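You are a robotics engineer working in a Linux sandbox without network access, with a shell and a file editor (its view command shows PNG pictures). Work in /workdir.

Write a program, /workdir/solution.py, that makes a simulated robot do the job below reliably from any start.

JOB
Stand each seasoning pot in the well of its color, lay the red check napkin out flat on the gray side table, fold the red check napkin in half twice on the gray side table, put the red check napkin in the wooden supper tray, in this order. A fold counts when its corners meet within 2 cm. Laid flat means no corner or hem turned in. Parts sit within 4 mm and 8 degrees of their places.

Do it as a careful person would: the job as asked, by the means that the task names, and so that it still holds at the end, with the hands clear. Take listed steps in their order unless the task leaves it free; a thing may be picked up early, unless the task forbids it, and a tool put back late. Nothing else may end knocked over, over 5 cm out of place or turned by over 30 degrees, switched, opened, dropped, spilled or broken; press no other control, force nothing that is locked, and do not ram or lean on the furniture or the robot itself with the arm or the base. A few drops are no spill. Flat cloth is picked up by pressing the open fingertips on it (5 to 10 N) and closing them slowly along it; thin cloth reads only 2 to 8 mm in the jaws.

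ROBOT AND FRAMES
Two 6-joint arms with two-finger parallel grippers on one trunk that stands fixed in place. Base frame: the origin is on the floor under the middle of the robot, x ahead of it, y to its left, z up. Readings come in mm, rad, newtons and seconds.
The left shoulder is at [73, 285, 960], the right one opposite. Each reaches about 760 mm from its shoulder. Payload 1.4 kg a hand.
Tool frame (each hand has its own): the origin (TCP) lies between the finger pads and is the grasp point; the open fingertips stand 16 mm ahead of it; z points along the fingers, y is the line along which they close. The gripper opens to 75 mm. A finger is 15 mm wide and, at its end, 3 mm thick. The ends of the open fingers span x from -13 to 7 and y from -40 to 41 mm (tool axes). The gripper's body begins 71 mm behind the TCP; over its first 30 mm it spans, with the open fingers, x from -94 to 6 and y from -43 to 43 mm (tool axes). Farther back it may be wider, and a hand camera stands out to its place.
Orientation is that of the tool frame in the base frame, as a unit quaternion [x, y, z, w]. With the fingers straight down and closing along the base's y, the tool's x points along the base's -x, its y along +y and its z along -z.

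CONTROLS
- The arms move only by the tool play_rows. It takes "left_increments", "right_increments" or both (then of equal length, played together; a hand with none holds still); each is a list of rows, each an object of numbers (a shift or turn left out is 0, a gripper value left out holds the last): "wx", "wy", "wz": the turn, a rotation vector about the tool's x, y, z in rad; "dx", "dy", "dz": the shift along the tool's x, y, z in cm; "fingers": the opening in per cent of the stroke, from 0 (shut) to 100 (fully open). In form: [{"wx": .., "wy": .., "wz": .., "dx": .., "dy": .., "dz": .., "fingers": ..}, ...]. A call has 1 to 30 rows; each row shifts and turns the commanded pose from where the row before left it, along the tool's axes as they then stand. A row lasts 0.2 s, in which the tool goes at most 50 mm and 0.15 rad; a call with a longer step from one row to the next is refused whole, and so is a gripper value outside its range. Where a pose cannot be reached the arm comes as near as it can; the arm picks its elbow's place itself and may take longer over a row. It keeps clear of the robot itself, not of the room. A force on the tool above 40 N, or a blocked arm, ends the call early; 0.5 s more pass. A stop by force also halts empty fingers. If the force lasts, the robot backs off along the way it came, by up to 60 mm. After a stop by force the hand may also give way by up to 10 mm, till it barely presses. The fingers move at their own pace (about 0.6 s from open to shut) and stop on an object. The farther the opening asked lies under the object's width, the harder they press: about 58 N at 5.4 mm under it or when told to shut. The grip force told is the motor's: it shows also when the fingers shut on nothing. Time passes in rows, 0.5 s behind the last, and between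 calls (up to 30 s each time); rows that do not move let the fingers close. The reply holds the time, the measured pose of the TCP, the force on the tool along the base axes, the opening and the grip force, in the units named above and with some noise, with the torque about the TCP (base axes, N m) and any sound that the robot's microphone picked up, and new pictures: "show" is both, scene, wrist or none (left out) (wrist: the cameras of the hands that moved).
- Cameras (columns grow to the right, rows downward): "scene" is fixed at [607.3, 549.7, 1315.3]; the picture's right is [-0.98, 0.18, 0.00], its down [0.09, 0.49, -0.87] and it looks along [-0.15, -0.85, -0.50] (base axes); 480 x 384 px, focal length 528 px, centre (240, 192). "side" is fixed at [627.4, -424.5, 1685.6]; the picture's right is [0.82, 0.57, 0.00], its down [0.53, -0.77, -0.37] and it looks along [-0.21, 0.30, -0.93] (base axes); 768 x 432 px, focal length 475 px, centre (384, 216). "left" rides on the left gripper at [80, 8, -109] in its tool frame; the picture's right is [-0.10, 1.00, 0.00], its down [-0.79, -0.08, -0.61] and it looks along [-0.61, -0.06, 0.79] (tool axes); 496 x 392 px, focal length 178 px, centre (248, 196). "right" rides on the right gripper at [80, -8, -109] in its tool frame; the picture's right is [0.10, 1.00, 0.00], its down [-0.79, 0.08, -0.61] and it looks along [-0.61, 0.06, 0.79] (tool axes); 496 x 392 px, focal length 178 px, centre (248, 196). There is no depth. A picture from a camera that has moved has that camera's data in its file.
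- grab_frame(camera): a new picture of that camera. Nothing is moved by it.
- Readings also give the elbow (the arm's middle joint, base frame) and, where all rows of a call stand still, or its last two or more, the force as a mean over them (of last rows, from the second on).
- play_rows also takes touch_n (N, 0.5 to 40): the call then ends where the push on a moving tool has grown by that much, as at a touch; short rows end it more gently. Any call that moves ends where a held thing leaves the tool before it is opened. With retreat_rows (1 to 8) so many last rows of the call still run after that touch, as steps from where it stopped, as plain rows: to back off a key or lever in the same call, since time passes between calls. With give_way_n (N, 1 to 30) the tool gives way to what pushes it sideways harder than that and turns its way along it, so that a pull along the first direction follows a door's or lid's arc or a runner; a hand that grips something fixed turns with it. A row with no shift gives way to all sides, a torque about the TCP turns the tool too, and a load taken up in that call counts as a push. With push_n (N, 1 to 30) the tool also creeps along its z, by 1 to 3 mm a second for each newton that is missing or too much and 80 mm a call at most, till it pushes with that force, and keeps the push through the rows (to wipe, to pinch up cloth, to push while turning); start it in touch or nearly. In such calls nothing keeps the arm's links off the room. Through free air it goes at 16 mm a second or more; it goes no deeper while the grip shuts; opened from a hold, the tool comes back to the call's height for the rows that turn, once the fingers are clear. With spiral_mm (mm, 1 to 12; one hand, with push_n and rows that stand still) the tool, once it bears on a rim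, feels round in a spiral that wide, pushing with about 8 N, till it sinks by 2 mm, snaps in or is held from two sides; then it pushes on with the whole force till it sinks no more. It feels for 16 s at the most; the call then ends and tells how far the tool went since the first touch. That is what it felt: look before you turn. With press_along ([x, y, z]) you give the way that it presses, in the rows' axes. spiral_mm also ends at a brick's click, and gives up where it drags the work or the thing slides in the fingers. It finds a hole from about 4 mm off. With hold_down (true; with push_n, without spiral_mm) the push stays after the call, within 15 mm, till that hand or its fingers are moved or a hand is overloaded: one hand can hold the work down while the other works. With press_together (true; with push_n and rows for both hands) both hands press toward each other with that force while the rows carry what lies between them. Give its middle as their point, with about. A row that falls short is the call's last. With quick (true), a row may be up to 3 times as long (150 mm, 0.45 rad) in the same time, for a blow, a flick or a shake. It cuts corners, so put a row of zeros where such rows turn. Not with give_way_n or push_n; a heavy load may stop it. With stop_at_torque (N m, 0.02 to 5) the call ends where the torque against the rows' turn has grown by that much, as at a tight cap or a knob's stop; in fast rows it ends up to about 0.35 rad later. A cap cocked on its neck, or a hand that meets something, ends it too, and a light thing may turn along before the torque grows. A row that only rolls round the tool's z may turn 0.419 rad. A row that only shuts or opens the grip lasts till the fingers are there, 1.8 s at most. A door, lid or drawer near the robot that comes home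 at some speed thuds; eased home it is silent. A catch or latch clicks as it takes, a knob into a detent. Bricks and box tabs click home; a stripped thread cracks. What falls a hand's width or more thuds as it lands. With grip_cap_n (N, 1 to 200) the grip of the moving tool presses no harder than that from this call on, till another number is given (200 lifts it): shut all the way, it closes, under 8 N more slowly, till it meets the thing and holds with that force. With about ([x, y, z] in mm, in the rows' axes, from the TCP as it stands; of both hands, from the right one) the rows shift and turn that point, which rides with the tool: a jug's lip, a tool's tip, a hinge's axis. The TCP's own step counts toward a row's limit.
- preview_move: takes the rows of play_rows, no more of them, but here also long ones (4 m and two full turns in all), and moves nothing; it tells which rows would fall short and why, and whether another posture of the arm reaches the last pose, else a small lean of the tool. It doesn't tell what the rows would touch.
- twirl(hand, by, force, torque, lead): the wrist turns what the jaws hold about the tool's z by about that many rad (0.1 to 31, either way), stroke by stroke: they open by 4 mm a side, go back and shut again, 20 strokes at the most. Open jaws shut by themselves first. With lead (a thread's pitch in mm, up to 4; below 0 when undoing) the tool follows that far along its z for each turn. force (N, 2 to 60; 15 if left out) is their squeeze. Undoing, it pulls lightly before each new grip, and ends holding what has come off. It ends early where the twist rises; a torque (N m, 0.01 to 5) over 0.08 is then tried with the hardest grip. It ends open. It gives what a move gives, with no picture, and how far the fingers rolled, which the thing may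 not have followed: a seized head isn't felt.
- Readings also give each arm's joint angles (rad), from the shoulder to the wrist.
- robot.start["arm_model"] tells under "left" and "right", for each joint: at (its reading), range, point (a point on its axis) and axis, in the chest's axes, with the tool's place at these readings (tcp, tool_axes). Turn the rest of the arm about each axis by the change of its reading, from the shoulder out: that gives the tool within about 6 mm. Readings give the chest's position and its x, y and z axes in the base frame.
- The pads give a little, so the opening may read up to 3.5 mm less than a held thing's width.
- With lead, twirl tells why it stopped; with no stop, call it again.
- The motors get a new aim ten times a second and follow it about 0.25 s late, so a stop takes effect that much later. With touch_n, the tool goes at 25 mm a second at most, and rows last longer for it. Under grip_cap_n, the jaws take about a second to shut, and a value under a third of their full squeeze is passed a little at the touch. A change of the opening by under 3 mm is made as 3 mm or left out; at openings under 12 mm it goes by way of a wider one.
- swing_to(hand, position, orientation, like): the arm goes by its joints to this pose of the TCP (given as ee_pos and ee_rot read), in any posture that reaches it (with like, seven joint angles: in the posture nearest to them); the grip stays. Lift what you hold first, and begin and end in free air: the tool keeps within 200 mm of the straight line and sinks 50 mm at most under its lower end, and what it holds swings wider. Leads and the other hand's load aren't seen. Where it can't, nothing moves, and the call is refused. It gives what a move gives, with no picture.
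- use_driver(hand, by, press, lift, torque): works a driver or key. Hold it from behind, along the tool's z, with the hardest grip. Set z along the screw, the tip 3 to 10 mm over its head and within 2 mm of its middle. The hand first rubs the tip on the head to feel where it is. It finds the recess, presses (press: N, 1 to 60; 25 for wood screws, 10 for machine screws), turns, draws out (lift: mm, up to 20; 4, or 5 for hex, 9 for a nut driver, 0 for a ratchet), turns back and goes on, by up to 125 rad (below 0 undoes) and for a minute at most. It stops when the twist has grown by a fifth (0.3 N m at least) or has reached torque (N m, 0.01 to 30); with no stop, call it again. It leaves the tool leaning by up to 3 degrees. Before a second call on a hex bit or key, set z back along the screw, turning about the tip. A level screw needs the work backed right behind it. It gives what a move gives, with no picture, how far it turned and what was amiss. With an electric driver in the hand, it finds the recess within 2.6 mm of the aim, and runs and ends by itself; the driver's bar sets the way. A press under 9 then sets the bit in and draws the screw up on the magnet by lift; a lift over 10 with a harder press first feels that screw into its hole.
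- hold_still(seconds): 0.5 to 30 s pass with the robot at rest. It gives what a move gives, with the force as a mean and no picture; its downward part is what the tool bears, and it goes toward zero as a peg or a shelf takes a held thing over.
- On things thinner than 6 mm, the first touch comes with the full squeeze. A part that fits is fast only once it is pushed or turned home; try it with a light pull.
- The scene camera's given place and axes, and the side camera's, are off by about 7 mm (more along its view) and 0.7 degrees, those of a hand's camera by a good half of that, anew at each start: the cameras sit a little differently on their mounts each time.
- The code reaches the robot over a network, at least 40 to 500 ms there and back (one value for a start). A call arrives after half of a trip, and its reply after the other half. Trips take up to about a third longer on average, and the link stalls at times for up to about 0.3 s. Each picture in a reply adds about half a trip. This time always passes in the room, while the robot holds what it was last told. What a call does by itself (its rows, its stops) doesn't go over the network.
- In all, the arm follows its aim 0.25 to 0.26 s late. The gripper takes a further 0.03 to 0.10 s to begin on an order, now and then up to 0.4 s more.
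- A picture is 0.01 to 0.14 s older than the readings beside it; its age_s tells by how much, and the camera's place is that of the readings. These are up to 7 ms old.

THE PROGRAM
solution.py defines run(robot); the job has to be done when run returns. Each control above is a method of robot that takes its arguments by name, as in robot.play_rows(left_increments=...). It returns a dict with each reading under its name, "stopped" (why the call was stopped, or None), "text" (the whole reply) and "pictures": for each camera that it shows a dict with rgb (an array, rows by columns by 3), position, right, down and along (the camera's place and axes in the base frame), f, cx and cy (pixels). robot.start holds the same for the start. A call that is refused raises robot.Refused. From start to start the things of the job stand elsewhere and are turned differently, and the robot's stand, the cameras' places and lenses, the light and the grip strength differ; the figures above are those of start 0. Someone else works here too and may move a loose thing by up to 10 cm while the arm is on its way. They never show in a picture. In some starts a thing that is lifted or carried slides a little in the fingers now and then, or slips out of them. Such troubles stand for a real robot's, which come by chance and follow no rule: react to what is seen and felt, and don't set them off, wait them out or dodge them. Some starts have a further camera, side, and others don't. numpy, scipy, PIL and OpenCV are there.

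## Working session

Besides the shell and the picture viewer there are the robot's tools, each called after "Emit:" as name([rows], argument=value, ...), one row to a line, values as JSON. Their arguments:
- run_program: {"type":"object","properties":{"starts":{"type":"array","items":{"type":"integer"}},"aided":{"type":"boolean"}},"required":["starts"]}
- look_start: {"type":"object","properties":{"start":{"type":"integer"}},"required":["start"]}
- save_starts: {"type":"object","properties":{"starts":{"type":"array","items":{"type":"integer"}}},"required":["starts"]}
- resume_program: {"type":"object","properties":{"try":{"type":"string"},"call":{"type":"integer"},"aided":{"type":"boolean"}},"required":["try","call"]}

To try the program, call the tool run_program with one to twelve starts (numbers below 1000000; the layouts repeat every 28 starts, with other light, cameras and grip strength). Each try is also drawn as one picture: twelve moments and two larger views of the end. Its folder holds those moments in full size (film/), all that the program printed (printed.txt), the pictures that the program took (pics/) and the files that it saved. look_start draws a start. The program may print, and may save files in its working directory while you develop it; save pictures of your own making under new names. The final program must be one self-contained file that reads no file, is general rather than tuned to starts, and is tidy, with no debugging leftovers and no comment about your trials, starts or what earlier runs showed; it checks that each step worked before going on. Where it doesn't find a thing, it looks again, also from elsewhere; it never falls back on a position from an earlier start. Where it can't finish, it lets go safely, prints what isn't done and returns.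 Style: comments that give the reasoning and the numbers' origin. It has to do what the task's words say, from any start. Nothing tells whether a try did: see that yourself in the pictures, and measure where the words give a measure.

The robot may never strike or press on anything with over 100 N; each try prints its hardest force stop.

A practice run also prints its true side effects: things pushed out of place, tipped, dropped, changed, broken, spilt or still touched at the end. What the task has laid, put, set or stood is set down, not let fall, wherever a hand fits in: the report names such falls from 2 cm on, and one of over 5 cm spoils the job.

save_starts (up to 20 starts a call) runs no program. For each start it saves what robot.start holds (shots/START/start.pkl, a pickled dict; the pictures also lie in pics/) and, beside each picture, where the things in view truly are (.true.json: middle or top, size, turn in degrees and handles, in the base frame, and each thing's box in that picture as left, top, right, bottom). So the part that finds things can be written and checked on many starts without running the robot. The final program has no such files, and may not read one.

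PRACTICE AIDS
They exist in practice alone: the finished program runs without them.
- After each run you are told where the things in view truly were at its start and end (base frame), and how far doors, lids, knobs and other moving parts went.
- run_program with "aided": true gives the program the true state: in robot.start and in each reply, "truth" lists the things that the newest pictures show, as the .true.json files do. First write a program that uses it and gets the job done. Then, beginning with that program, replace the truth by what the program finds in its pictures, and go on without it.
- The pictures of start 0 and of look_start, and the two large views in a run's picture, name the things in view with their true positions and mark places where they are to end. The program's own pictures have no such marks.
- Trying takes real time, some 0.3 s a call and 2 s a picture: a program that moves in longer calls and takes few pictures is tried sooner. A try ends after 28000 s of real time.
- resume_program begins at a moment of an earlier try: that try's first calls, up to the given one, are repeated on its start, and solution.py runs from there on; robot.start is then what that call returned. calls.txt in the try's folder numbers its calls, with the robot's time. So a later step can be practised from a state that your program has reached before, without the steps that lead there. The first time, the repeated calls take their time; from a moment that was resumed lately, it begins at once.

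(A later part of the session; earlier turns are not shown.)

```bash
cd /workdir; cat src/10_geometry.py src/20_view.py src/40_rig.py
```

```text
import re
from functools import partial

import cv2
import numpy as np
from scipy.spatial.transform import Rotation

# ---------------------------------------------------------------- dimensions
# All lengths are in mm. The sizes of the things were measured once, in pictures of them.
TABLE_Z = 740.0
TRAY_HALF = np.array([144.0, 114.0])   # outside; the wells are at the -x end
TRAY_RIM_Z, TRAY_FLOOR_Z, RING_Z = 764.0, 745.0, 762.0
BAY, BAY_HALF = np.array([27.0, 0, TRAY_FLOOR_Z]), np.array([109.0, 106.0])   # the compartment beside the wells
RING_RADIUS = 24.5
WELLS = np.array([[-111.2, (k - 1.5) * 54.33, RING_Z] for k in range(4)])
POT_RADIUS, POT_HEIGHT = 17.0, 57.0
# The tray stands in a corner of the room. In its frame: the wall behind it (x), the wall to its
# right (y), and the front, right side and top of boxes round other people's things and their leaning
# card on the table's left.
WALLS = (164.0, -170.0)
NEIGHBOURS = ((-250, 513, 750), (-45, 522, 810), (-135, 598, 830), (-135, 690, 905), (50, 535, 1100))

# The arms, from robot.start["arm_model"]; its third joint is fixed and is left out.
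SIDE = {"left": 1, "right": -1}
JOINT_MIN = np.array([-2.58, -1.535, 0.45, -1.535, 0.035, -2.059])   # 0.45: elbow nearly straight
JOINT_MAX = np.array([2.58, 2.059, 3.054, 1.535, 3.106, 2.059])
UPPER_ARM, FOREARM, WRIST_LINK = 264.0, np.array([245.0, 0, 60]), 74.0
WRIST_TO_TCP = np.array([-44.0, 0, -166.3])
DOWN = np.diag([-1.0, 1, -1])          # fingers straight down, closing along y
UP = np.array([0.0, 0, 1])
OTHER = {"left": "right", "right": "left"}
TRUNK_X, TRUNK_Z = 150.0, 1030.0       # a hand behind and below these meets the robot's trunk


class Trouble(Exception):
    """A step cannot be done as planned."""


# ------------------------------------------------------------------ geometry
def rot(v):
    return cv2.Rodrigues(np.asarray(v, float))[0]


def rotvec(R):
    return Rotation.from_matrix(R).as_rotvec()


def rot_x(a):
    return rot([a, 0, 0])


def rot_y(a):
    return rot([0, a, 0])


def rot_z(a):
    return rot([0, 0, a])


def unit(v):
    v = np.asarray(v, float)
    return v / (np.linalg.norm(v, axis=-1, keepdims=True) + 1e-9)


def ramp(x, zero, one):
    return np.clip((x - zero) / (one - zero), 0, 1)


def at(xy, z):
    return np.array([xy[0], xy[1], z], float)


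def wrap(degrees):
    return (degrees + 180) % 360 - 180


def towards(degrees):
    return np.array([np.cos(np.radians(degrees)), np.sin(np.radians(degrees)), 0])


def bearing(d):
    return np.degrees(np.arctan2(d[1], d[0]))


def aim(heading, lean=0.0):
    """Tool orientation with a level closing line: the fingers lean from straight down
    towards `heading` (both in degrees), and the camera is on the side they lean away from."""
    return rot_z(np.radians(heading)) @ rot_y(-np.radians(lean)) @ DOWN


def arm_base(hand):
    return np.array([60.0, 300.0 * SIDE[hand], 960.0])


def outward(hand, point):
    return unit(at(point - arm_base(hand), 0))


def forward(hand, q):
    """TCP position and orientation, and the places of shoulder, elbow and the two wrist joints."""
    s = -SIDE[hand]
    R = rot_z(s * q[0])
    joints = [arm_base(hand) + 20 * R[:, 0]]
    for turn, link in ((q[1], UPPER_ARM * UP), (q[2] - np.pi / 2, FOREARM),
                       (q[3] - np.pi / 2, -WRIST_LINK * UP)):
        R = R @ rot_y(turn)
        joints.append(joints[-1] + R @ link)
    R = R @ rot_x(-s * (q[4] - np.pi / 2)) @ rot_z(-s * q[5])
    return joints[-1] + R @ WRIST_TO_TCP, R @ DOWN, np.array(joints)


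def posture(hand, p, R):
    """Joint angles of the elbow-up posture, which are NaN where the arm is too short, and the
    places of the elbow and the two wrist joints. Here and below, poses may be stacked."""
    s = -SIDE[hand]
    M = R @ DOWN
    palm = p - M @ WRIST_TO_TCP
    x, y, z = np.moveaxis(palm - arm_base(hand), -1, 0)
    out = unit(np.stack([x, y, 0 * x], -1))
    along, across = (np.einsum("...i,...ij->j...", axis, M) for axis in (out, np.cross(UP, out)))
    pitch = np.arctan2(along[2], M[..., 2, 2])
    r, z = np.hypot(x, y) - 20 + WRIST_LINK * np.sin(pitch), z + WRIST_LINK * np.cos(pitch)
    a, b, c = UPPER_ARM, np.linalg.norm(FOREARM), np.hypot(r, z)
    shoulder = np.arctan2(r, z) - np.arccos(np.clip((a * a + c * c - b * b) / (2 * a * c), -1, 1))
    elbow = np.arccos(np.clip((c * c - a * a - b * b) / (2 * a * b), -1, 1)) + np.arctan2(FOREARM[2], FOREARM[0])
    q = np.stack([s * np.arctan2(y, x), shoulder, elbow, pitch - shoulder - elbow + np.pi,
                  np.pi / 2 + s * np.arcsin(np.clip(across[2], -1, 1)), -s * np.arctan2(across[0], across[1])], -1)

    def link(length, angle):
        return length * (np.sin(angle)[..., None] * out + np.cos(angle)[..., None] * UP)

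    places = arm_base(hand) + 20 * out + link(UPPER_ARM, shoulder), palm + link(WRIST_LINK, pitch), palm
    return np.where(((50 < c) & (c < a + b))[..., None], q, np.nan), places


def inverse(hand, p, R):
    q = posture(hand, p, R)[0]
    return None if np.isnan(q[0]) else q


HOME_JOINTS = inverse("right", np.array([290.0, -285, 980]), DOWN)


def between(a, b, t):
    """The pose at fraction t of the straight way from pose a to pose b."""
    return a[0] + t * (b[0] - a[0]), a[1] @ rot(t * rotvec(a[1].T @ b[1]))


def finger_hull(sign, opening):
    """Corners of one wedge-shaped finger in the tool frame."""
    half = opening / 2
    return np.array([[7, half, 16], [7, half + 3, 16], [-13, half, 16], [-13, half + 3, 16],
                     [7, half, -65], [7, half + 29, -58], [-94, half, -71],
                     [-94, half + 7, -71]]) * [1, sign, 1]


HAND_BODY = np.array([[x, y, z] for x, z in ((-94, -68), (8, -68), (0, -130)) for y in (-56, 56)], float)


FINGER_POINTS = 32


def carried(pose, points):
    """Points of the tool frame in the base frame."""
    return pose[0][..., None, :] + points @ np.swapaxes(pose[1], -1, -2)


def hand_points(hand, pose, opening):
    """Points that outline the fingers (the first FINGER_POINTS their ends), the body, the camera and the wrist."""
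    hulls = np.array([finger_hull(1, opening), finger_hull(-1, opening)])
    fingers = (hulls[:, :4] + np.linspace(0, 1, 9)[:, None, None, None] * (hulls[:, 4:] - hulls[:, :4])).reshape(-1, 3)
    rail = [[-96, y, -54] for y in (-45, -15, 15, 45)]
    camera = [[x, y + 8 * SIDE[hand], z] for x, z in ((70, -85), (108, -110), (85, -150)) for y in (-25, 0, 25)]
    # A motor stands out from the wrist by 95 mm, away from the shoulder.
    palm = pose[0] - pose[1] @ DOWN @ WRIST_TO_TCP
    out = unit((palm - arm_base(hand)) * [1, 1, 0])
    motor = [palm + x * out + y * np.cross(UP, out) for x, y in ((95, -30), (95, 30), (0, -45), (0, 45))]
    return np.concatenate([carried(pose, np.vstack([fingers, HAND_BODY, rail, camera])), np.stack(motor, -2)], -2)


def arm_balls(hand, pose):
    """Balls (rows of x, y, z, radius) that enclose the fingers, the hand's body, its camera, the wrist
    and the forearm, with the margin that the robot itself keeps between its arms."""
    elbow, wrist, palm = posture(hand, *pose)[1]
    parts = np.array([[-3, 0, 0, 24], [-22, 0, -32, 44], [-66, 24, -78, 46], [-66, -24, -78, 46], [-20, 24, -85, 46],
                      [-20, -24, -85, 46], [-44, 0, -150, 58], [82, 8 * SIDE[hand], -115, 46]], float)
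    motor = palm + 62 * unit((palm - arm_base(hand)) * [1, 1, 0])
    links = np.stack([motor] + [wrist + t * (elbow - wrist) for t in (0, 0.25, 0.5, 0.75, 1)], -2)
    centres = np.concatenate([carried(pose, parts[:, :3]), links], -2)
    return np.concatenate([centres, 0 * centres[..., :1] + np.r_[parts[:, 3], [46] * 6][:, None]], -1)


def gap_between(a, b):
    """The least gap between two sets of balls; leading axes are broadcast."""
    a, b = a[..., :, None, :], b[..., None, :, :]
    return (np.linalg.norm(a[..., :3] - b[..., :3], axis=-1) - a[..., 3] - b[..., 3]).min((-1, -2))


# ------------------------------------------------------------------ pictures
def sample(image, uv):
    """Bilinear look-up at picture points of any shape; zero outside the picture."""
    flat = np.clip(np.asarray(uv, np.float32).reshape(-1, 2) - 0.5, -1e4, 1e4)
    padded = np.zeros((-(-max(len(flat), 1) // 1000) * 1000, 2), np.float32)
    padded[:len(flat)] = flat
    values = cv2.remap(image, padded.reshape(-1, 1000, 2), None, cv2.INTER_LINEAR)
    return values.reshape((-1,) + image.shape[2:])[:len(flat)].reshape(np.shape(uv)[:-1] + image.shape[2:])


def project(camera, points):
    p, R, f, centre = camera
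    d = (np.asarray(points, float) - p) @ R
    return centre + f * d[..., :2] / np.maximum(d[..., 2:], 1e-3)


def chroma(image):
    """log(R/G) and log(G/B): colour that does not depend on how brightly a thing is lit."""
    log = np.log(np.maximum(image, 1))
    return log[..., 0] - log[..., 1], log[..., 1] - log[..., 2]


class View:
    """One picture, white-balanced, with the readings that belong to it."""

    def __init__(self, name, picture, reading):
        self.name = name
        image = picture["rgb"].astype(np.float32) + 4
        u, v = chroma(image)
        # The table and the walls are gray and fill most of every picture.
        gray = (abs(u) < 0.25) & (abs(v) < 0.25) & (image[..., 1] > 55)
        if gray.sum() > 500:
            image *= np.exp([-np.median(u[gray]), 0, np.median(v[gray])]).astype(np.float32)
        self.image = image
        u, v = chroma(cv2.GaussianBlur(image, (0, 0), 0.7))
        # The tray's wood has u about 0.4 and v about 0.6; red things have v near 0.
        self.wood = (ramp(v, 0.22, 0.36) * ramp(u, 0.08, 0.2) * ramp(u - v, 0.3, 0.12)).astype(np.float32)
        axes = np.array([picture["right"], picture["down"], picture["along"]], float).T
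        self.told = (np.array(picture["position"], float), Rotation.from_matrix(axes).as_matrix(),
                     picture["f"], np.array([picture["cx"], picture["cy"]]))
        self.camera = self.told
        self.free = np.ones(image.shape[:2], np.float32)
        if name in SIDE:
            self.joints = np.delete(reading[name + "_joint angles"], 2)
            self.read = read_pose(reading, name)
            self.tool = self.read
            self.opening = reading[name + "_gripper_width"]

    def project(self, points):
        return project(self.camera, points)

    def on_plane(self, uv, z):
        p, R, f, centre = self.camera
        uv = (np.asarray(uv, float) - centre) / f
        ray = np.concatenate([uv, np.ones(uv.shape[:-1] + (1,))], -1) @ R.T
        return p + ray * (z - p[2]) / np.minimum(ray[..., 2:], -1e-3)

    def hide(self, points, margin=3):
        """Mark the outline of a convex body as not to be looked at."""
        p, R = self.camera[:2]
        if np.all((points - p) @ R[:, 2] > 5):
            hull = cv2.convexHull(np.clip(self.project(points), -5e3, 5e3).astype(np.int32))
            cv2.fillConvexPoly(self.free, hull, 0)
            cv2.polylines(self.free, [hull], True, 0, 2 * margin)

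    def hide_hand(self, tool, opening, margin=3):
        p, R = tool
        for part in (finger_hull(1, opening), finger_hull(-1, opening), HAND_BODY):
            self.hide(p + part @ R.T, margin)

    def normals(self, points, tangents, inward):
        """Where edge points show, and the edges' normals in the picture, on the side of `inward`."""
        uv = self.project(points)
        t = unit(self.project(points + tangents) - uv)
        n = np.c_[-t[:, 1], t[:, 0]]
        return uv, n * np.sign(((self.project(points + inward) - uv) * n).sum(1))[:, None]

    def edges(self, inside, uv, n, reach):
        """Search along normals for the step from a region (`inside`, 0 to 1, behind the normal)
        to anything else. Returns the sub-pixel places and which were found."""
        s = np.arange(-reach - 2, reach + 2.01, 0.5)
        line = uv[:, None] + s[None, :, None] * n[:, None]
        colour, region, free = sample(self.image, line), sample(inside, line), sample(self.free, line) > 0.99
        i = np.arange(4, len(s) - 4)
        step = np.linalg.norm(colour[:, i + 1] - colour[:, i - 1], axis=2) / (colour[:, i].mean(2) + 20)
        score = (step * np.maximum(region[:, i - 4], region[:, i - 3])
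                 * (1 - np.minimum(region[:, i + 4], region[:, i + 3]))
                 * free[:, i - 4] * free[:, i + 4] * np.exp(-0.5 * (s[i] / reach) ** 2))
        k = i[score.argmax(1)]
        # The edge lies where the colour has gone half of the way from one side to the other.
        piece = colour[np.arange(len(uv))[:, None], k[:, None] + np.arange(-3, 4)]
        change = piece[:, -1] - piece[:, 0]
        gone = ((piece - piece[:, :1]) * change[:, None]).sum(2) / ((change ** 2).sum(1)[:, None] + 1e-6)
        offset = s[k] + 1.25 - 0.5 * np.clip(gone[:, 1:-1], 0, 1).sum(1)
        return uv + offset[:, None] * n, score.max(1) > 0.04


def read_pose(reading, hand):
    return np.array(reading[hand + "_ee_pos"], float), Rotation.from_quat(reading[hand + "_ee_rot"]).as_matrix()


# -------------------------------------------------------------------- motion
def increments(poses):
    """The rows that lead from each of these poses to the next."""
    steps = [np.r_[R0.T @ (p1 - p0) / 10, rotvec(R0.T @ R1)] for (p0, R0), (p1, R1) in zip(poses, poses[1:])]
    return [dict(zip(("dx", "dy", "dz", "wx", "wy", "wz"), step.tolist())) for step in steps]


class Rig:
    """Both arms, commanded by true poses: (position, rotation) pairs in the base frame."""

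    def __init__(self, robot):
        self.robot, self.reading = robot, robot.start
        self.command = {hand: read_pose(self.reading, hand) for hand in SIDE}
        self.touched = {}   # hand: its height when a stop or a push last shifted its command
        self.fixed = [name for name in robot.start["pictures"] if name not in SIDE]
        self.cal = Calibration(np.zeros(3), self.fixed + list(SIDE))
        self.room = None   # the tray's frame at the start, which tells where the walls are
        self.pots = {}   # colour: middle of the cap, for the pots that stand somewhere
        self.dice = np.random.default_rng(0)
        self.handled = None   # the colour of the pot that the fingers are meant to touch

    def joints(self, hand):
        return np.delete(self.reading[hand + "_joint angles"], 2)

    def tool(self, hand):
        """Where the hand is."""
        return self.cal.true_tool(hand, self.joints(hand), read_pose(self.reading, hand))

    def goal(self, hand):
        """Where the hand was last told to be."""
        q = inverse(hand, *self.command[hand])
        return self.cal.true_tool(hand, self.joints(hand) if q is None else q, self.command[hand])

    def opening(self, hand):
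        return self.reading[hand + "_gripper_width"]

    def clearance(self, hand, pose, opening=75.0, ignore=None, trunk=True):
        """The least gap between the hand and the trunk or the room, pots included and the table's top left out."""
        points = hand_points(hand, pose, opening)
        x, y, z = np.moveaxis(points, -1, 0)
        u, v, _ = np.moveaxis(within(self.room, points), -1, 0)
        gaps = [WALLS[0] - u, v - WALLS[1]] + trunk * [np.maximum(x - TRUNK_X, z - TRUNK_Z)]
        gaps += [np.max([front - u, right - v, z - top], 0) for front, right, top in NEIGHBOURS]
        gaps += [np.maximum(np.hypot(x - cap[0], y - cap[1]) - POT_RADIUS, z - cap[2] - CAP_RISE)
                 for colour, cap in self.pots.items() if colour != ignore]
        return np.min(gaps, (0, -1))

    def slack(self, hand, pose):
        """How far (rad) the arm stays from its joints' limits in this pose; below 0 out of reach."""
        q = self.cal.read_joints(hand, pose)
        return -1.0 if q is None else min((q - JOINT_MIN).min(), (JOINT_MAX - q).min())

    def play(self, rows, **options):
        """Play rows for one or both hands; returns why they stopped early, or None."""
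        self.reading = self.robot.play_rows(**{hand + "_increments": r for hand, r in rows.items()}, **options)
        lost = self.reading["stopped"] or "push_n" in options or "out of reach" in self.reading["text"]
        for hand in rows:
            p, R = self.command[hand]
            for row in rows[hand]:
                p = p + R @ [10 * row.get(k, 0) for k in ("dx", "dy", "dz")]
                R = R @ rot([row.get(k, 0) for k in ("wx", "wy", "wz")])
            self.command[hand] = p, R
            # A stop or a push shifts the command by an unknown amount. The reading stands in
            # for it, and does so well once the hand has come free of what it touched.
            height = self.tool(hand)[0][2]
            if lost or height > self.touched.get(hand, np.inf) + 8:
                self.command[hand] = read_pose(self.reading, hand)
                self.touched[hand] = height if lost else np.inf
        return self.reading["stopped"]

    def told(self, hand, pose):
        """What to ask for so that the hand truly gets this pose."""
        q = self.cal.read_joints(hand, pose)
        if q is None:
            raise Trouble(f"the {hand} hand does not reach {pose[0].round()}")
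        return forward(hand, q)[:2]

    def allows(self, paths):
        """Whether the robot itself finds that its arms get through these poses and past each other."""
        try:
            text = self.robot.preview_move(**{
                hand + "_increments": increments([self.command[hand]] + [self.told(hand, pose) for pose in poses])
                for hand, poses in paths.items()})["text"]
        except (Trouble, self.robot.Refused) as e:
            LOG('   PREVIEW refused', e)
            return False
        if 'every row' not in text: LOG('   PREVIEW', text[:200])
        return "other arm" not in text and all(float(mm) < 20 for mm in re.findall(r"short by ([\d.]+)", text))

    def move(self, paths, step=40.0, opening=None, **options):
        """Go along straight lines through lists of poses, one list for each hand that moves,
        by `step` mm a row at the most. Returns why the move stopped early, or None."""
        paths = {hand: [self.goal(hand)] + poses for hand, poses in paths.items()}
        counts = np.max([[1 + int(max(np.linalg.norm(p1 - p0) / step, np.linalg.norm(rotvec(R0.T @ R1)) / min(0.13, step / 120)))
                          for (p0, R0), (p1, R1) in zip(poses, poses[1:])] for poses in paths.values()], 0)
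        rows = {}
        for hand, poses in paths.items():
            fine = [between(a, b, (i + 1) / count) for a, b, count in zip(poses, poses[1:], counts) for i in range(count)]
            # The robot keeps clear of itself, but it does not know the room.
            stack = tuple(np.array(part) for part in zip(poses[0], *fine))
            gaps = self.clearance(hand, stack, self.opening(hand) if opening is None else opening, self.handled, trunk=False)
            if gaps.min() < min(0, gaps[0]) - 3:
                raise Trouble(f"the {hand} hand has no way to {poses[-1][0].round()}")
            rows[hand] = increments([self.command[hand]] + [self.told(hand, pose) for pose in fine])
            if opening is not None:
                rows[hand][0]["fingers"] = opening / 0.75
        for first in range(0, counts.sum(), 30):
            if self.play({hand: r[first:first + 30] for hand, r in rows.items()}, **options):
                return self.reading["stopped"]
        return None

    def go(self, paths, **options):
        """A move through free air, where nothing should stop it."""
        stopped = self.move(paths, **options)
        if stopped:
            raise Trouble(stopped)

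    def grip(self, openings, **options):
        self.play({hand: [{"fingers": mm / 0.75}] for hand, mm in openings.items()}, **options)

    def look(self, name):
        """A new picture, placed by the calibration, with the hands masked out."""
        view = View(name, self.robot.grab_frame(camera=name)["pictures"][name], self.reading)
        self.cal.pose_view(view)
        if name in SIDE:
            view.hide_hand(view.tool, view.opening)
        return view

    def travel(self, hand, pose, opening=None, step=40.0):
        """Go from one pose above all things to another, by the roomiest of a few ways."""
        start = self.goal(hand)
        floor = min(start[0][2], pose[0][2])
        hub = np.array([330.0, 240 * SIDE[hand], max(floor, 930)])
        out, back = [(p - 110 * outward(hand, p) + 20 * UP, R) for p, R in (start, pose)]
        ways = [[pose], [(pose[0], start[1]), pose], [(start[0], pose[1]), pose], [back, pose], [out, pose],
                [out, back, pose], [(hub, start[1]), (hub, pose[1]), pose]]
        q0, q1 = inverse(hand, *start), inverse(hand, *pose)
        if q0 is not None and q1 is not None:
            arc = [forward(hand, q)[:2] for q in np.linspace(q0, q1, int(abs(q1 - q0).max() / 0.25) + 2)[1:-1]]
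            ways.append([(at(p, max(p[2], floor)), R) for p, R in arc] + [pose])
        other = arm_balls(OTHER[hand], self.goal(OTHER[hand]))

        def gap(pose):
            return min(self.clearance(hand, pose, self.opening(hand)), gap_between(arm_balls(hand, pose), other) + 10)

        enough = min(20, gap(start) - 2, gap(pose) - 2)

        def room(way):
            poses = [between(a, b, t) for a, b in zip([start] + way, way) for t in np.linspace(0, 1, 4 + 12 // len(way))[1:]]
            if min(self.slack(hand, pose) for pose in poses) < 0:
                return -np.inf
            return min([enough] + [gap(pose) for pose in poses])

        rooms = [room(way) for way in ways]
        for k in np.argsort(-np.array(rooms), kind="stable"):
            # A way with ample room needs no second opinion.
            if rooms[k] >= 20 or self.allows({hand: ways[k]}):
                return self.go({hand: ways[k]}, opening=opening, step=step)
        raise Trouble(f"the {hand} hand has no way to {pose[0].round()}")

    def settle(self, hand, pose, tolerance=0.8):
        """The soft joints come to rest a little off their command; move it until they don't."""
        for _ in range(3):
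            miss = pose[0] - self.tool(hand)[0]
            if np.linalg.norm(miss) > tolerance:
                self.go({hand: [(self.goal(hand)[0] + miss, pose[1])]}, step=10)

    def rise(self, hands, mm, **options):
        self.go({hand: [(self.goal(hand)[0] + mm * UP, self.goal(hand)[1])] for hand in hands}, **options)

    def press(self, hand, rows, newtons, **options):
        """Press straight down, however the hand leans."""
        return self.play({hand: rows}, push_n=newtons, press_along=(-self.tool(hand)[1][2]).tolist(), **options)

    def park(self, hand):
        """High up in front of its own shoulder, out of the other hand's way."""
        self.travel(hand, (np.array([215.0, 320 * SIDE[hand], 1000]), aim(0, 5)))

    def park_both(self):
        """The hand that is nearer to the trunk may be in the other one's way."""
        first, second = sorted(SIDE, key=lambda hand: self.tool(hand)[0][0])
        try:
            self.park(first)
        except Trouble:
            first, second = second, first
            self.park(first)
        self.park(second)

    def look_from(self, hand, pose):
        self.travel(hand, pose)
        return self.look(hand)

    def vantage(self, hand, target, height, heading, lean, tilt=0.0):
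        """A pose with the TCP at `height` from which the camera sees `target` just above the
        fingertips. It leans further if the arm is too short, and stands further ahead if the trunk
        is in the way. None if there is no such pose."""
        for more, ahead in [(5 * k, 0) for k in range(9)] + [(0, 20 * k) for k in range(1, 8)]:
            R = aim(heading, lean + more) @ rot_x(np.radians(tilt))
            sight = R @ [-0.33, 0, 0.94]
            camera = R @ [80, 0, -109]
            p = target + sight * (height + camera[2] - target[2]) / sight[2] - camera + [ahead, 0, 0]
            if self.slack(hand, (p, R)) > 0.1 and self.clearance(hand, (p, R)) > 25:
                return p, R
        return None

    def calibrate(self):
        """Find the tray, then look at it with each hand from several sides. Returns the pictures."""
        views = [View(name, picture, self.reading) for name, picture in self.robot.start["pictures"].items()]
        tray = find_tray(views)
        if tray is None:
            raise Trouble("the tray is not to be seen")
        self.cal.state[:3] = tray
        for view in views:
            if view.name in self.fixed:
                self.cal.see_tray(view, rough=True)
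        self.room = self.cal.tray.copy()
        self.park("left")
        tours = {"right": [(-110, 0, 960, 0, 10, 0), (-90, 30, 900, -40, 5, 10), (-100, 60, 940, -30, 15, -10),
                           (-140, 20, 880, 15, 0, -8), (-80, 90, 960, 10, 15, 12)],
                 "left": [(-70, 60, 960, -70, 30, 0), (-90, 60, 900, -45, 35, 12), (-60, 80, 920, -90, 30, -15),
                          (-60, 70, 990, -60, 40, 0), (-70, 90, 880, -65, 25, 5)]}
        seen = []
        for hand, tour in tours.items():
            poses = [self.vantage(hand, place(self.cal.tray, [x, y, 750]), *angles) for x, y, *angles in tour]
            views = [self.look_from(hand, pose) for pose in poses if pose]
            self.cal.see_fingertips(views)
            fits = 0
            for view in views + views[:2]:
                view.free[:] = 1
                self.cal.pose_view(view)
                view.hide_hand(view.tool, view.opening)
                fits += self.cal.see_tray(view, rough=fits < 2)
            if fits < 2:
                raise Trouble(f"the {hand} hand's camera does not find the tray")
            self.park(hand)
            seen += views
        self.room = self.cal.tray.copy()
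        return seen
```

```bash
cd /workdir; cat src/60_clothsight.py src/70_clothmoves.py
```

```text
# ---------------------------------------------------------- seeing the napkin
CHECK, CHECKS = 14.8, 20   # the napkin has 20 by 20 checks: red where two stripes cross, pink on one, white on none


def disc(pixels):
    return cv2.getStructuringElement(cv2.MORPH_ELLIPSE, (pixels, pixels))


class Sight:
    """A level region seen from above, each point in the view that looks down on it most steeply."""

    def __init__(self, views, low, high, z):
        # The two hands' views disagree by some mm, so only those of the last hand are joined.
        planes = [Map(view, low, high, z, 1.5) for view in views if view.name == views[-1].name]
        self.plane, self.xy = planes[0], planes[0].xy
        merit = np.array([cv2.erode(plane.seen, disc(5)) / (1 + (plane.lean(self.xy) ** 2).sum(2)) for plane in planes])
        best = merit.argmax(0)[None, ..., None]
        self.rgb = np.take_along_axis(np.array([plane.rgb for plane in planes]), best, 0)[0]
        self.seen = (merit.max(0) > 0).astype(np.float32)
        u, v = chroma(cv2.GaussianBlur(self.rgb, (0, 0), 0.7))
        tinted = (u > 0.22) & (v < 0.28) & (self.seen > 0)   # wood is yellower
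        closed = cv2.morphologyEx(np.pad(tinted, 20).astype(np.uint8), cv2.MORPH_CLOSE, disc(19))[20:-20, 20:-20]
        self.reddish = cv2.morphologyEx(closed, cv2.MORPH_OPEN, disc(5))
        count, labels, stats, _ = cv2.connectedComponentsWithStats(self.reddish)
        self.cloth = (labels == 1 + stats[1:, 4].argmax() if count > 1 else labels > 0).astype(np.float32)
        self.points = self.xy[self.cloth > 0]
        self.area = len(self.points) * 1.5 ** 2
        # The number of stripes at each point. Red has u near 1.3, and pink a third of that.
        red = np.percentile(u[self.cloth > 0], 88) if self.area else 1.3
        self.stripes = (np.interp(u / red, [0.06, 0.33, 0.9], [0, 1, 2]) * tinted.any() * (v < 0.35) * self.seen).astype(np.float32)
        self.patches = patches(self)
        # Raised cloth is displaced differently in each view, which breaks the checks where two of them meet.
        self.parts = [Sight([view], low, high, z) for view in views if len(views) > 1]

    def read(self, layer, xy):
        return self.plane.read(layer, np.asarray(xy)[..., :2])

    def shift_in(self, view, point):
        """How far the cloth round `point` lies from here in another view, and how badly the two match."""
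        near = Sight([view], point - 60, point + 60, self.plane.z)
        weight = near.seen * np.exp(-0.5 * ((near.xy - point[:2]) ** 2).sum(2) / 25 ** 2)
        shifts = np.mgrid[-13:14, -13:14].reshape(2, -1).T   # the pattern repeats after two checks
        misfit = np.array([(weight * (near.stripes - self.read(self.stripes, near.xy - shift)) ** 2).sum()
                           for shift in shifts]) / (weight.sum() + 1e-6)
        return at(shifts[misfit < misfit.min() + 0.01].mean(0), 0), misfit.min()

    def outline(self, point, along, out):
        """Points of the napkin's outline from `point` on, 5 mm apart, until it turns off by 35 degrees."""
        offsets = [0.0] * 5
        for s in range(5, 300, 5):
            across = offsets[-1] + np.arange(-12, 13)
            inside = self.read(self.cloth, point + s * along + across[:, None] * out) > 0.5
            offset = across[0] + inside.sum()
            if not inside[:3].all() or inside[-3:].any() or abs(offset - offsets[-5]) > 17:
                break
            offsets.append(offset)
        return point + 5 * np.arange(len(offsets) - 4)[:, None] * along + np.array(offsets[4:])[:, None] * out


def junctions(sight):
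    """Places where a red, a white and two pink checks meet, and the direction to the red one."""
    step = sight.plane.step
    grid = np.mgrid[-7:8, -7:8].transpose(1, 2, 0) * step
    window = (np.linalg.norm(grid, axis=2) < 10.6).astype(np.float32)
    window /= window.sum()
    level = sight.stripes - 1
    angles = np.arange(0, 360, 10)
    misfit = []
    for angle in angles:
        pattern = np.tanh(grid @ rot_z(np.radians(angle - 45))[:2, :2] / 2.5).mean(2).astype(np.float32)
        misfit.append((window * pattern ** 2).sum() - 2 * cv2.filter2D(level, -1, window * pattern))
    misfit = np.array(misfit) + cv2.filter2D(level ** 2, -1, window)
    least = misfit.min(0)
    i, j = np.nonzero((least < 0.14) & (least == cv2.erode(least, disc(11))))
    # Places and directions between the samples come from weighted means round each minimum.
    weight = np.exp(-misfit / 0.03).astype(np.float32)
    sums = [cv2.blur(layer, (5, 5))[i, j] for layer in
            (weight.sum(0), weight.sum(0)[..., None] * sight.xy, np.tensordot(weight, circle(36), (0, 0)))]
    places, reds = sums[1] / sums[0][:, None], unit(sums[2])
    # At a hem the table passes for a white check, but not for a pink one.
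    across = 8 * reds[:, ::-1] * [-1, 1]
    true = np.minimum(sight.read(sight.stripes, places + across), sight.read(sight.stripes, places - across)) > 0.45
    return places[true], reds[true]


STEPS = np.array([[1, 0], [0, 1], [-1, 0], [0, -1]])


def linked(places, reds):
    """Which junctions are neighbours. Only the sides of whole checks count, so that a link
    does not jump from one layer of cloth to another that happens to lie alike."""
    way = places[None] - places[:, None]
    along = unit(way)
    slant = (along * reds[:, None]).sum(2)
    mirrored = reds[:, None] - 2 * slant[..., None] * along   # a neighbour's red check is the mirror image
    links = ((abs(np.linalg.norm(way, axis=2) - CHECK) < 4.5) & (abs(abs(slant) - 0.69) < 0.23)
             & ((mirrored * reds[None]).sum(2) > 0.9))
    links = (links & links.T).astype(np.float32)
    diagonal = (links @ links == 2) & ~np.eye(len(places), dtype=bool)
    return (links > 0) & (diagonal.astype(np.float32) @ links > 0)


class Patch:
    """A piece of the napkin whose checks can be followed without a break. `nodes` holds, for each
    junction's column and row, its place and the directions of rising columns and rows there.
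    `hems` holds, for each of the STEPS, the junctions in the last line before a hem."""

    def __init__(self, sight, places, reds, links, seed, taken):
        self.nodes = {}
        queue = [((0, 0), seed)]
        for index, k in queue:
            if index not in self.nodes and not taken[k]:
                axes = rot_z(np.radians(bearing(reds[k]) - bearing((-1.0) ** np.array(index))))[:2, :2].T
                self.nodes[index], taken[k] = (places[k], axes), True
                queue += [(tuple(index + STEPS[(STEPS @ axes @ (places[j] - places[k])).argmax()]), j)
                          for j in np.flatnonzero(links[k])]
        self.hems = []
        for out in STEPS:
            last = [index for index in self.nodes if tuple(index + out) not in self.nodes
                    and abs(self.hem_depth(sight, index, out) - CHECK) < 4.5]
            lines = [out @ index for index in last]
            self.hems.append([index for index in last if out @ index == max(lines, key=lines.count)])

    def lines(self):
        """For each of the STEPS, how many of them lead to the last line of junctions."""
        return np.array([out @ hem[0] if hem else max(out @ index for index in self.nodes)
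                         for out, hem in zip(STEPS, self.hems)])

    def around(self, index, reach=2.0):
        """The place at this column and row, which need not be whole, and the steps to the next ones."""
        offsets = np.array(list(self.nodes)) - index
        weight = 1 / (1 + ((offsets / reach) ** 2).sum(1, keepdims=True)) ** 2
        places = np.array([place for place, _ in self.nodes.values()])
        fit = np.linalg.lstsq(weight * np.c_[np.ones(len(offsets)), offsets], weight * places, rcond=None)[0]
        return fit[0], fit[1:]

    def hem_depth(self, sight, index, out):
        """How far beyond a junction, in the grid's direction `out`, the checks end on the bare table; or 0."""
        place, axes = self.nodes[index]
        red = (-1.0) ** np.array(index)   # towards the stripes
        along = (red * (out == 0)) @ axes
        depths = np.arange(3, 28.0)
        lines = place + depths[:, None, None] * (out @ axes) + CHECK / 2 * np.array([[-1], [0.7], [1], [1.3]]) * along
        stripes = sight.read(sight.stripes, lines)
        plain, striped, level = stripes[:, 0], stripes[:, 1:].mean(1), 1 + (red @ out > 0)
        if (sight.read(sight.seen, lines).min() < 0.9 or max(striped[-7:].mean(), plain[-7:].mean()) > 0.25
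                or abs(striped[:7].mean() - level) > 0.5 or abs(plain[:7].mean() - level + 1) > 0.45):
            return 0
        return depths[3] + (striped[3:] > 0.4 * striped[2:7].mean()).sum() - 0.5


def patches(sight):
    """All patches, the largest first."""
    places, reds = junctions(sight)
    links = linked(places, reds)
    taken = ~links.any(1)
    found = [Patch(sight, places, reds, links, seed, taken) for seed in np.argsort(-links.sum(1)) if not taken[seed]]
    return sorted(found, key=lambda patch: -len(patch.nodes))


# ------------------------------------------------------------- handling cloth
TIP = np.array([6.0, 0, 16])   # the end of the fingers' edge that touches first when the hand leans
CLOTH_Z = TABLE_Z + 3
# The orientations a hand may take, as heading, lean and tilt in the frame of the cloth it holds.
# The ridge that a pinch raises runs along that frame's x at the headings 0 and 180.
ANGLE_GRID = np.mgrid[-180:180:15, 4:69:8, -45:46:15].reshape(3, -1).T
TURNS = np.array([aim(heading, lean) @ rot_x(np.radians(tilt)) for heading, lean, tilt in ANGLE_GRID])
HOVER = 80.0   # over the cloth, where a hand is clear of any heap
PINCH_OPENING, RIDGE_OPENING = 44.0, 73.0
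BARRED = 1e4   # the cost of what cannot be done


def degrees_between(A, B):
    """The angles between all orientations of one stack and all of another."""
    return np.degrees(np.arccos(np.clip((A.reshape(-1, 9) @ B.reshape(-1, 9).T - 1) / 2, -1, 1)))


def tip(rig, hand):
    p, R = rig.tool(hand)
    return p + R @ TIP


def tip_pose(point, R):
    return point - R @ TIP, R


class Station:
    """A point on the way of one or both hands: where their fingertips are, how the cloth between
    the fingers is turned, and how much it matters that they don't twist it. The hands in `strokes` bear
    on the table, and need room along a straight stroke from there: upwards for a pinch, which takes
    both fingertips, or sideways for smoothing, which takes the one that goes ahead."""

    def __init__(self, tips, frame, care=1.0, strokes=(), lean=None):
        self.tips, self.frame, self.care, self.strokes, self.lean = tips, frame, care, dict(strokes), lean

    def choices(self, rig, hand, opening):
        """The orientations that the arm reaches and that have room, their costs, and the arm's balls."""
        stroke, across = self.strokes.get(hand, np.zeros(3)), TURNS[:, :, 1] @ self.frame.T
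        if stroke[2]:
            k = np.flatnonzero((ANGLE_GRID[:, 2] == 0) & (ANGLE_GRID[:, 1] > 10))
        else:
            k, opening = np.flatnonzero((across @ stroke) * across[:, 2] < 1), 25
        points = [self.tips[hand] + s * self.strokes[hand] for s in (1, 0.5) if hand in self.strokes] + [self.tips[hand]]
        for point in points:
            p, R = tip_pose(point, self.frame @ TURNS[k])
            q = posture(hand, p - rig.cal.shift(hand, R), R)[0] - rig.cal.joint_error(hand, HOME_JOINTS)
            reached = np.minimum(q - JOINT_MIN, JOINT_MAX - q).min(1) > 0.06
            k, elbow = k[reached], q[reached, 2]
        poses = [tip_pose(point, self.frame @ TURNS[k]) for point in points]
        gap = np.min([np.minimum(rig.clearance(hand, pose, opening), over_work(rig, hand_points(hand, pose, opening)))
                      for pose in poses], 0)
        twist, _, tilt = np.degrees(np.arcsin(TURNS[k, :, 1].T.clip(-1, 1)))
        lean = ((ANGLE_GRID[k, 1] - 12) / 30 if self.lean is None
                else (np.degrees(np.arctan2(TURNS[k, 0, 2], -TURNS[k, 2, 2])) - self.lean) / 10)
        cost = self.care * ((twist / 20) ** 2 + (tilt / 35) ** 2) + lean ** 2 + 4 * ramp(elbow, 0.85, 0.55) + 4 * ramp(gap, 16, 4)
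        balls = np.concatenate([arm_balls(hand, pose) for pose in poses[::-1]], -2)
        return poses[0][1][gap > 4], cost[gap > 4], balls[gap > 4]


def over_work(rig, points):
    """The least gap between a hand's points and the tray's walls or, but for the fingers, the table."""
    u, v, z = np.moveaxis(within(rig.cal.tray, points), -1, 0)
    outside = np.maximum(abs(u) - TRAY_HALF[0], abs(v) - TRAY_HALF[1])
    inside = np.minimum(BAY_HALF[0] - abs(u - BAY[0]), BAY_HALF[1] - abs(v))
    return np.minimum(np.max([outside, inside, z - TRAY_RIM_Z], 0).min(-1), z[..., FINGER_POINTS:].min(-1) - CLOTH_Z)


def plan_way(rig, stations, opening, held=False, margin=0):
    """The cost and each hand's poses at all stations; None if there is no such way.
    With `held`, the way goes on from the hands' present orientations.

    Each hand's cheapest chain of orientations is found by dynamic programming. The hands take
    turns at it, each keeping clear of the other's last chain."""
    choices = {}
    for i in np.argsort([not station.strokes for station in stations], kind="stable"):
        for hand in stations[i].tips:
            choices[hand, i] = stations[i].choices(rig, hand, opening)
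            if not len(choices[hand, i][0]):
                return None
    hands, chosen, costs = list(stations[-1].tips), {}, {}
    for hand in hands * len(hands):
        total, before, back = np.zeros(1), rig.goal(hand)[1][None] if held else None, {}
        for i in [i for i, station in enumerate(stations) if hand in station.tips]:
            R, cost, balls = choices[hand, i]
            other = OTHER[hand], i
            if other in choices:
                # At first the other hand is only known to need room round its fingertips.
                theirs = choices[other][2]
                gap = gap_between(balls, theirs[chosen[other]] if other in chosen else theirs[0, :1] + [0, 0, 30, 15]) - margin
                cost = cost + 2 * ramp(gap, 15, 0) + np.maximum(-gap, 0) + BARRED * (gap < -6)
            turn = np.zeros((1, len(R))) if before is None else degrees_between(before, R)
            ways = total[:, None] + (turn / 25) ** 2 + BARRED * (turn > 55)
            back[i], total, before = ways.argmin(0), ways.min(0) + cost, R
        k, costs[hand] = total.argmin(), total.min()
        for i in reversed(back):
            chosen[hand, i], k = k, back[i][k]
    if max(costs.values()) > BARRED:
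        return None
    return sum(costs.values()), [{hand: tip_pose(point, choices[hand, i][0][chosen[hand, i]])
                                  for hand, point in station.tips.items()} for i, station in enumerate(stations)]


def taking(tips, frame, care):
    """The stations for pinching these points, one hand after the other. The hand that holds already may lean aside."""
    stations, holding = [], {}
    for hand, point in tips.items():
        stations.append(Station({**holding, hand: point}, frame, 2 * care, {hand: HOVER * UP}))
        holding[hand] = point + 10 * UP
    return stations


def paths(way):
    return {hand: [poses[hand] for poses in way] for hand in way[0]}


def held_way(rig, stations, opening):
    """A way on from here for what the hands hold, which the robot itself agrees with; or None."""
    for margin in (0, 12, 24):
        plan = plan_way(rig, stations, opening, True, margin)
        if plan and rig.allows(paths(plan[1])):
            return plan[1]
    return None


def follow(rig, way, step=20):
    """Go through these poses. If the cloth slips from one hand, the other still has to set it down."""
    while way:
        stopped = rig.move(paths(way), step=step)
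        if not stopped:
            return
        if "left the tool" not in stopped:
            raise Trouble(stopped)
        far = [sum(np.linalg.norm(rig.tool(hand)[0] - poses[hand][0]) for hand in poses) for poses in way]
        way = way[min(np.argmin(far) + 1, len(way) - 1):]


def press_way(hand, point, R):
    """Leaning fingers skid outwards under a push straight down; a push that leans back as much doesn't."""
    out = outward(hand, point)
    return unit(-UP - sum(d * np.tan(share * np.arcsin(R[:, 2] @ d)) for d, share in ((out, 0.8), (np.cross(UP, out), 0.4))))


def press_cloth(rig, hand, rows, newtons, **options):
    R = rig.tool(hand)[1]
    way = press_way(hand, tip(rig, hand), R)
    rig.play({hand: rows}, push_n=-newtons * way[2], press_along=(way @ R).tolist(), **options)


def holds_cloth(rig, hand):
    return 0.4 < rig.opening(hand) < 15   # empty fingers read 0, one thickness about 1


def touch(rig, hand, point, R, opening, newtons):
    """From above, press the open fingertips on this point of the cloth."""
    way = press_way(hand, point, R)
    near = tip_pose(point + 5 * way / way[2], R)
    rig.go({hand: [(near[0] + 25 * UP, R)]}, opening=opening)
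    rig.go({hand: [near]}, step=12)
    rig.settle(hand, near, 1.5)
    press_cloth(rig, hand, [{}] * 5, newtons)
    # The soft wrist comes to rest askew, and a finger that bears harder would drag the cloth from under the other.
    tilts = []
    for _ in range(4):
        R = rig.tool(hand)[1]
        tilt = np.arcsin(R[2, 1])
        tilts.append(np.degrees(tilt))
        if abs(tilt) < np.radians(0.25):
            break
        turn = -tilt * np.cross(R[:, 1], UP) @ R
        press_cloth(rig, hand, [dict(zip(("wx", "wy", "wz"), turn.clip(-0.08, 0.08))), {}], newtons, about=TIP.tolist())
    LOG('   pressed', hand, within(rig.room, point)[:2], ANGLES(R), tip(rig, hand) - point, 'tilts', np.array(tilts), rig.reading[hand + '_moment'])


def closing(rig, hand, opening, stride):
    """Rows that close the fingers to this opening, by `stride` mm each."""
    start = min(rig.opening(hand), 75)
    return [{"fingers": mm / 0.75} for mm in np.linspace(start, opening, 2 + int(abs(start - opening) / stride))[1:]]


def pinch(rig, hand, point, R, inward=np.zeros(3)):
    """Press the fingertips on the cloth, shut them and lift a little. True if they hold it.
    The second attempt is firmer, and is made `inward` of the first."""
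    for again in (0, 1):
        touch(rig, hand, point + again * inward, R, PINCH_OPENING + 6 * again, 6 + 3 * again)
        press_cloth(rig, hand, closing(rig, hand, 0, 12), 6 + 3 * again)
        rig.move({hand: [tip_pose(tip(rig, hand) + 8 * UP, R)]}, step=10)
        LOG('   pinched', tip(rig, hand) - point, 'w', rig.opening(hand), 't', rig.reading['t'])
        if holds_cloth(rig, hand):
            return True
    return False


def take_crest(rig, hand, point, R, opening=RIDGE_OPENING, narrow=25, height=13):
    """Raise a ridge and take it by its crest. Shut any further on the table, one finger would
    slip before the other and the upper layer over the lower one, which would spoil a fold."""
    touch(rig, hand, point, R, opening, 8)
    press_cloth(rig, hand, closing(rig, hand, narrow, 12), 8)
    crest = tip_pose(point + (height - 3) * UP, R)
    rig.move({hand: [crest]}, step=10)
    rig.settle(hand, crest, 1)
    rig.play({hand: closing(rig, hand, 0, 4)})
    LOG('   crest', tip(rig, hand) - point, 'w', rig.opening(hand), 't', rig.reading['t'])
    return holds_cloth(rig, hand)


def take(rig, way, opening, sight=None, grab=pinch):
    """Grab the cloth as planned by `taking`. With the `sight` that the plan rests on, each hand first looks
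    from close by where its point really is. Returns the points taken; if one hand fails, both
    let go, and it returns None."""
    hands = list(way[-1])
    turns = {hand: poses[hand][1] for hand, poses in zip(hands, way)}
    points = {hand: poses[hand][0] + poses[hand][1] @ TIP for hand, poses in zip(hands, way)}
    for hand in hands[::-1] if sight else ():
        rig.travel(hand, tip_pose(points[hand] + HOVER * UP, turns[hand]), opening=opening)
        shift, misfit = sight.shift_in(rig.look(hand), points[hand])
        LOG('   close', hand, shift[:2], round(misfit, 2))
        if misfit < 0.2:   # flat cloth matches to 0.05; what stands up does not match at all
            points[hand] = points[hand] + shift
        if hand != hands[0]:
            rig.park(hand)
    for i, hand in enumerate(hands):
        if i:
            follow(rig, [{hands[0]: tip_pose(points[hands[0]] + 10 * UP, way[1][hands[0]][1])}])
        rig.travel(hand, tip_pose(points[hand] + HOVER * UP, turns[hand]), opening=opening)
        if not (rig.allows({hand: [tip_pose(points[hand], turns[hand])]}) and grab(rig, hand, points[hand], turns[hand])):
            let_go(rig, hands[i::-1])
            return None
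    return points


def let_go(rig, hands, opening=36):
    rig.grip({hand: opening for hand in hands})
    withdraw(rig, hands)


def unpinch(rig, hand, stroke):
    """Press, ease the grip and slide along `stroke`, which draws the pinch's ridge flat."""
    press_cloth(rig, hand, [{}] * 4, 5)
    slide = dict(zip(("dx", "dy", "dz"), stroke @ rig.tool(hand)[1] / 120))
    press_cloth(rig, hand, [{"fingers": 14 / 0.75}] + 12 * [slide], 4)


def withdraw(rig, hands):
    """Draw open fingers back along themselves, and up."""
    for hand in hands:
        p, R = rig.tool(hand)
        ways = [[(first, R), (at(first - back * outward(hand, p), max(first[2], 835)), R)]
                for first in (p - 25 * R[:, 2] + 10 * UP, p + 30 * UP) for back in (0, 25, 60, -25)]
        rig.go({hand: max(ways, key=lambda way: min(min(rig.slack(hand, pose), rig.clearance(hand, pose, rig.opening(hand)) / 30, 0.1)
                                                    for pose in way))}, step=20)
```

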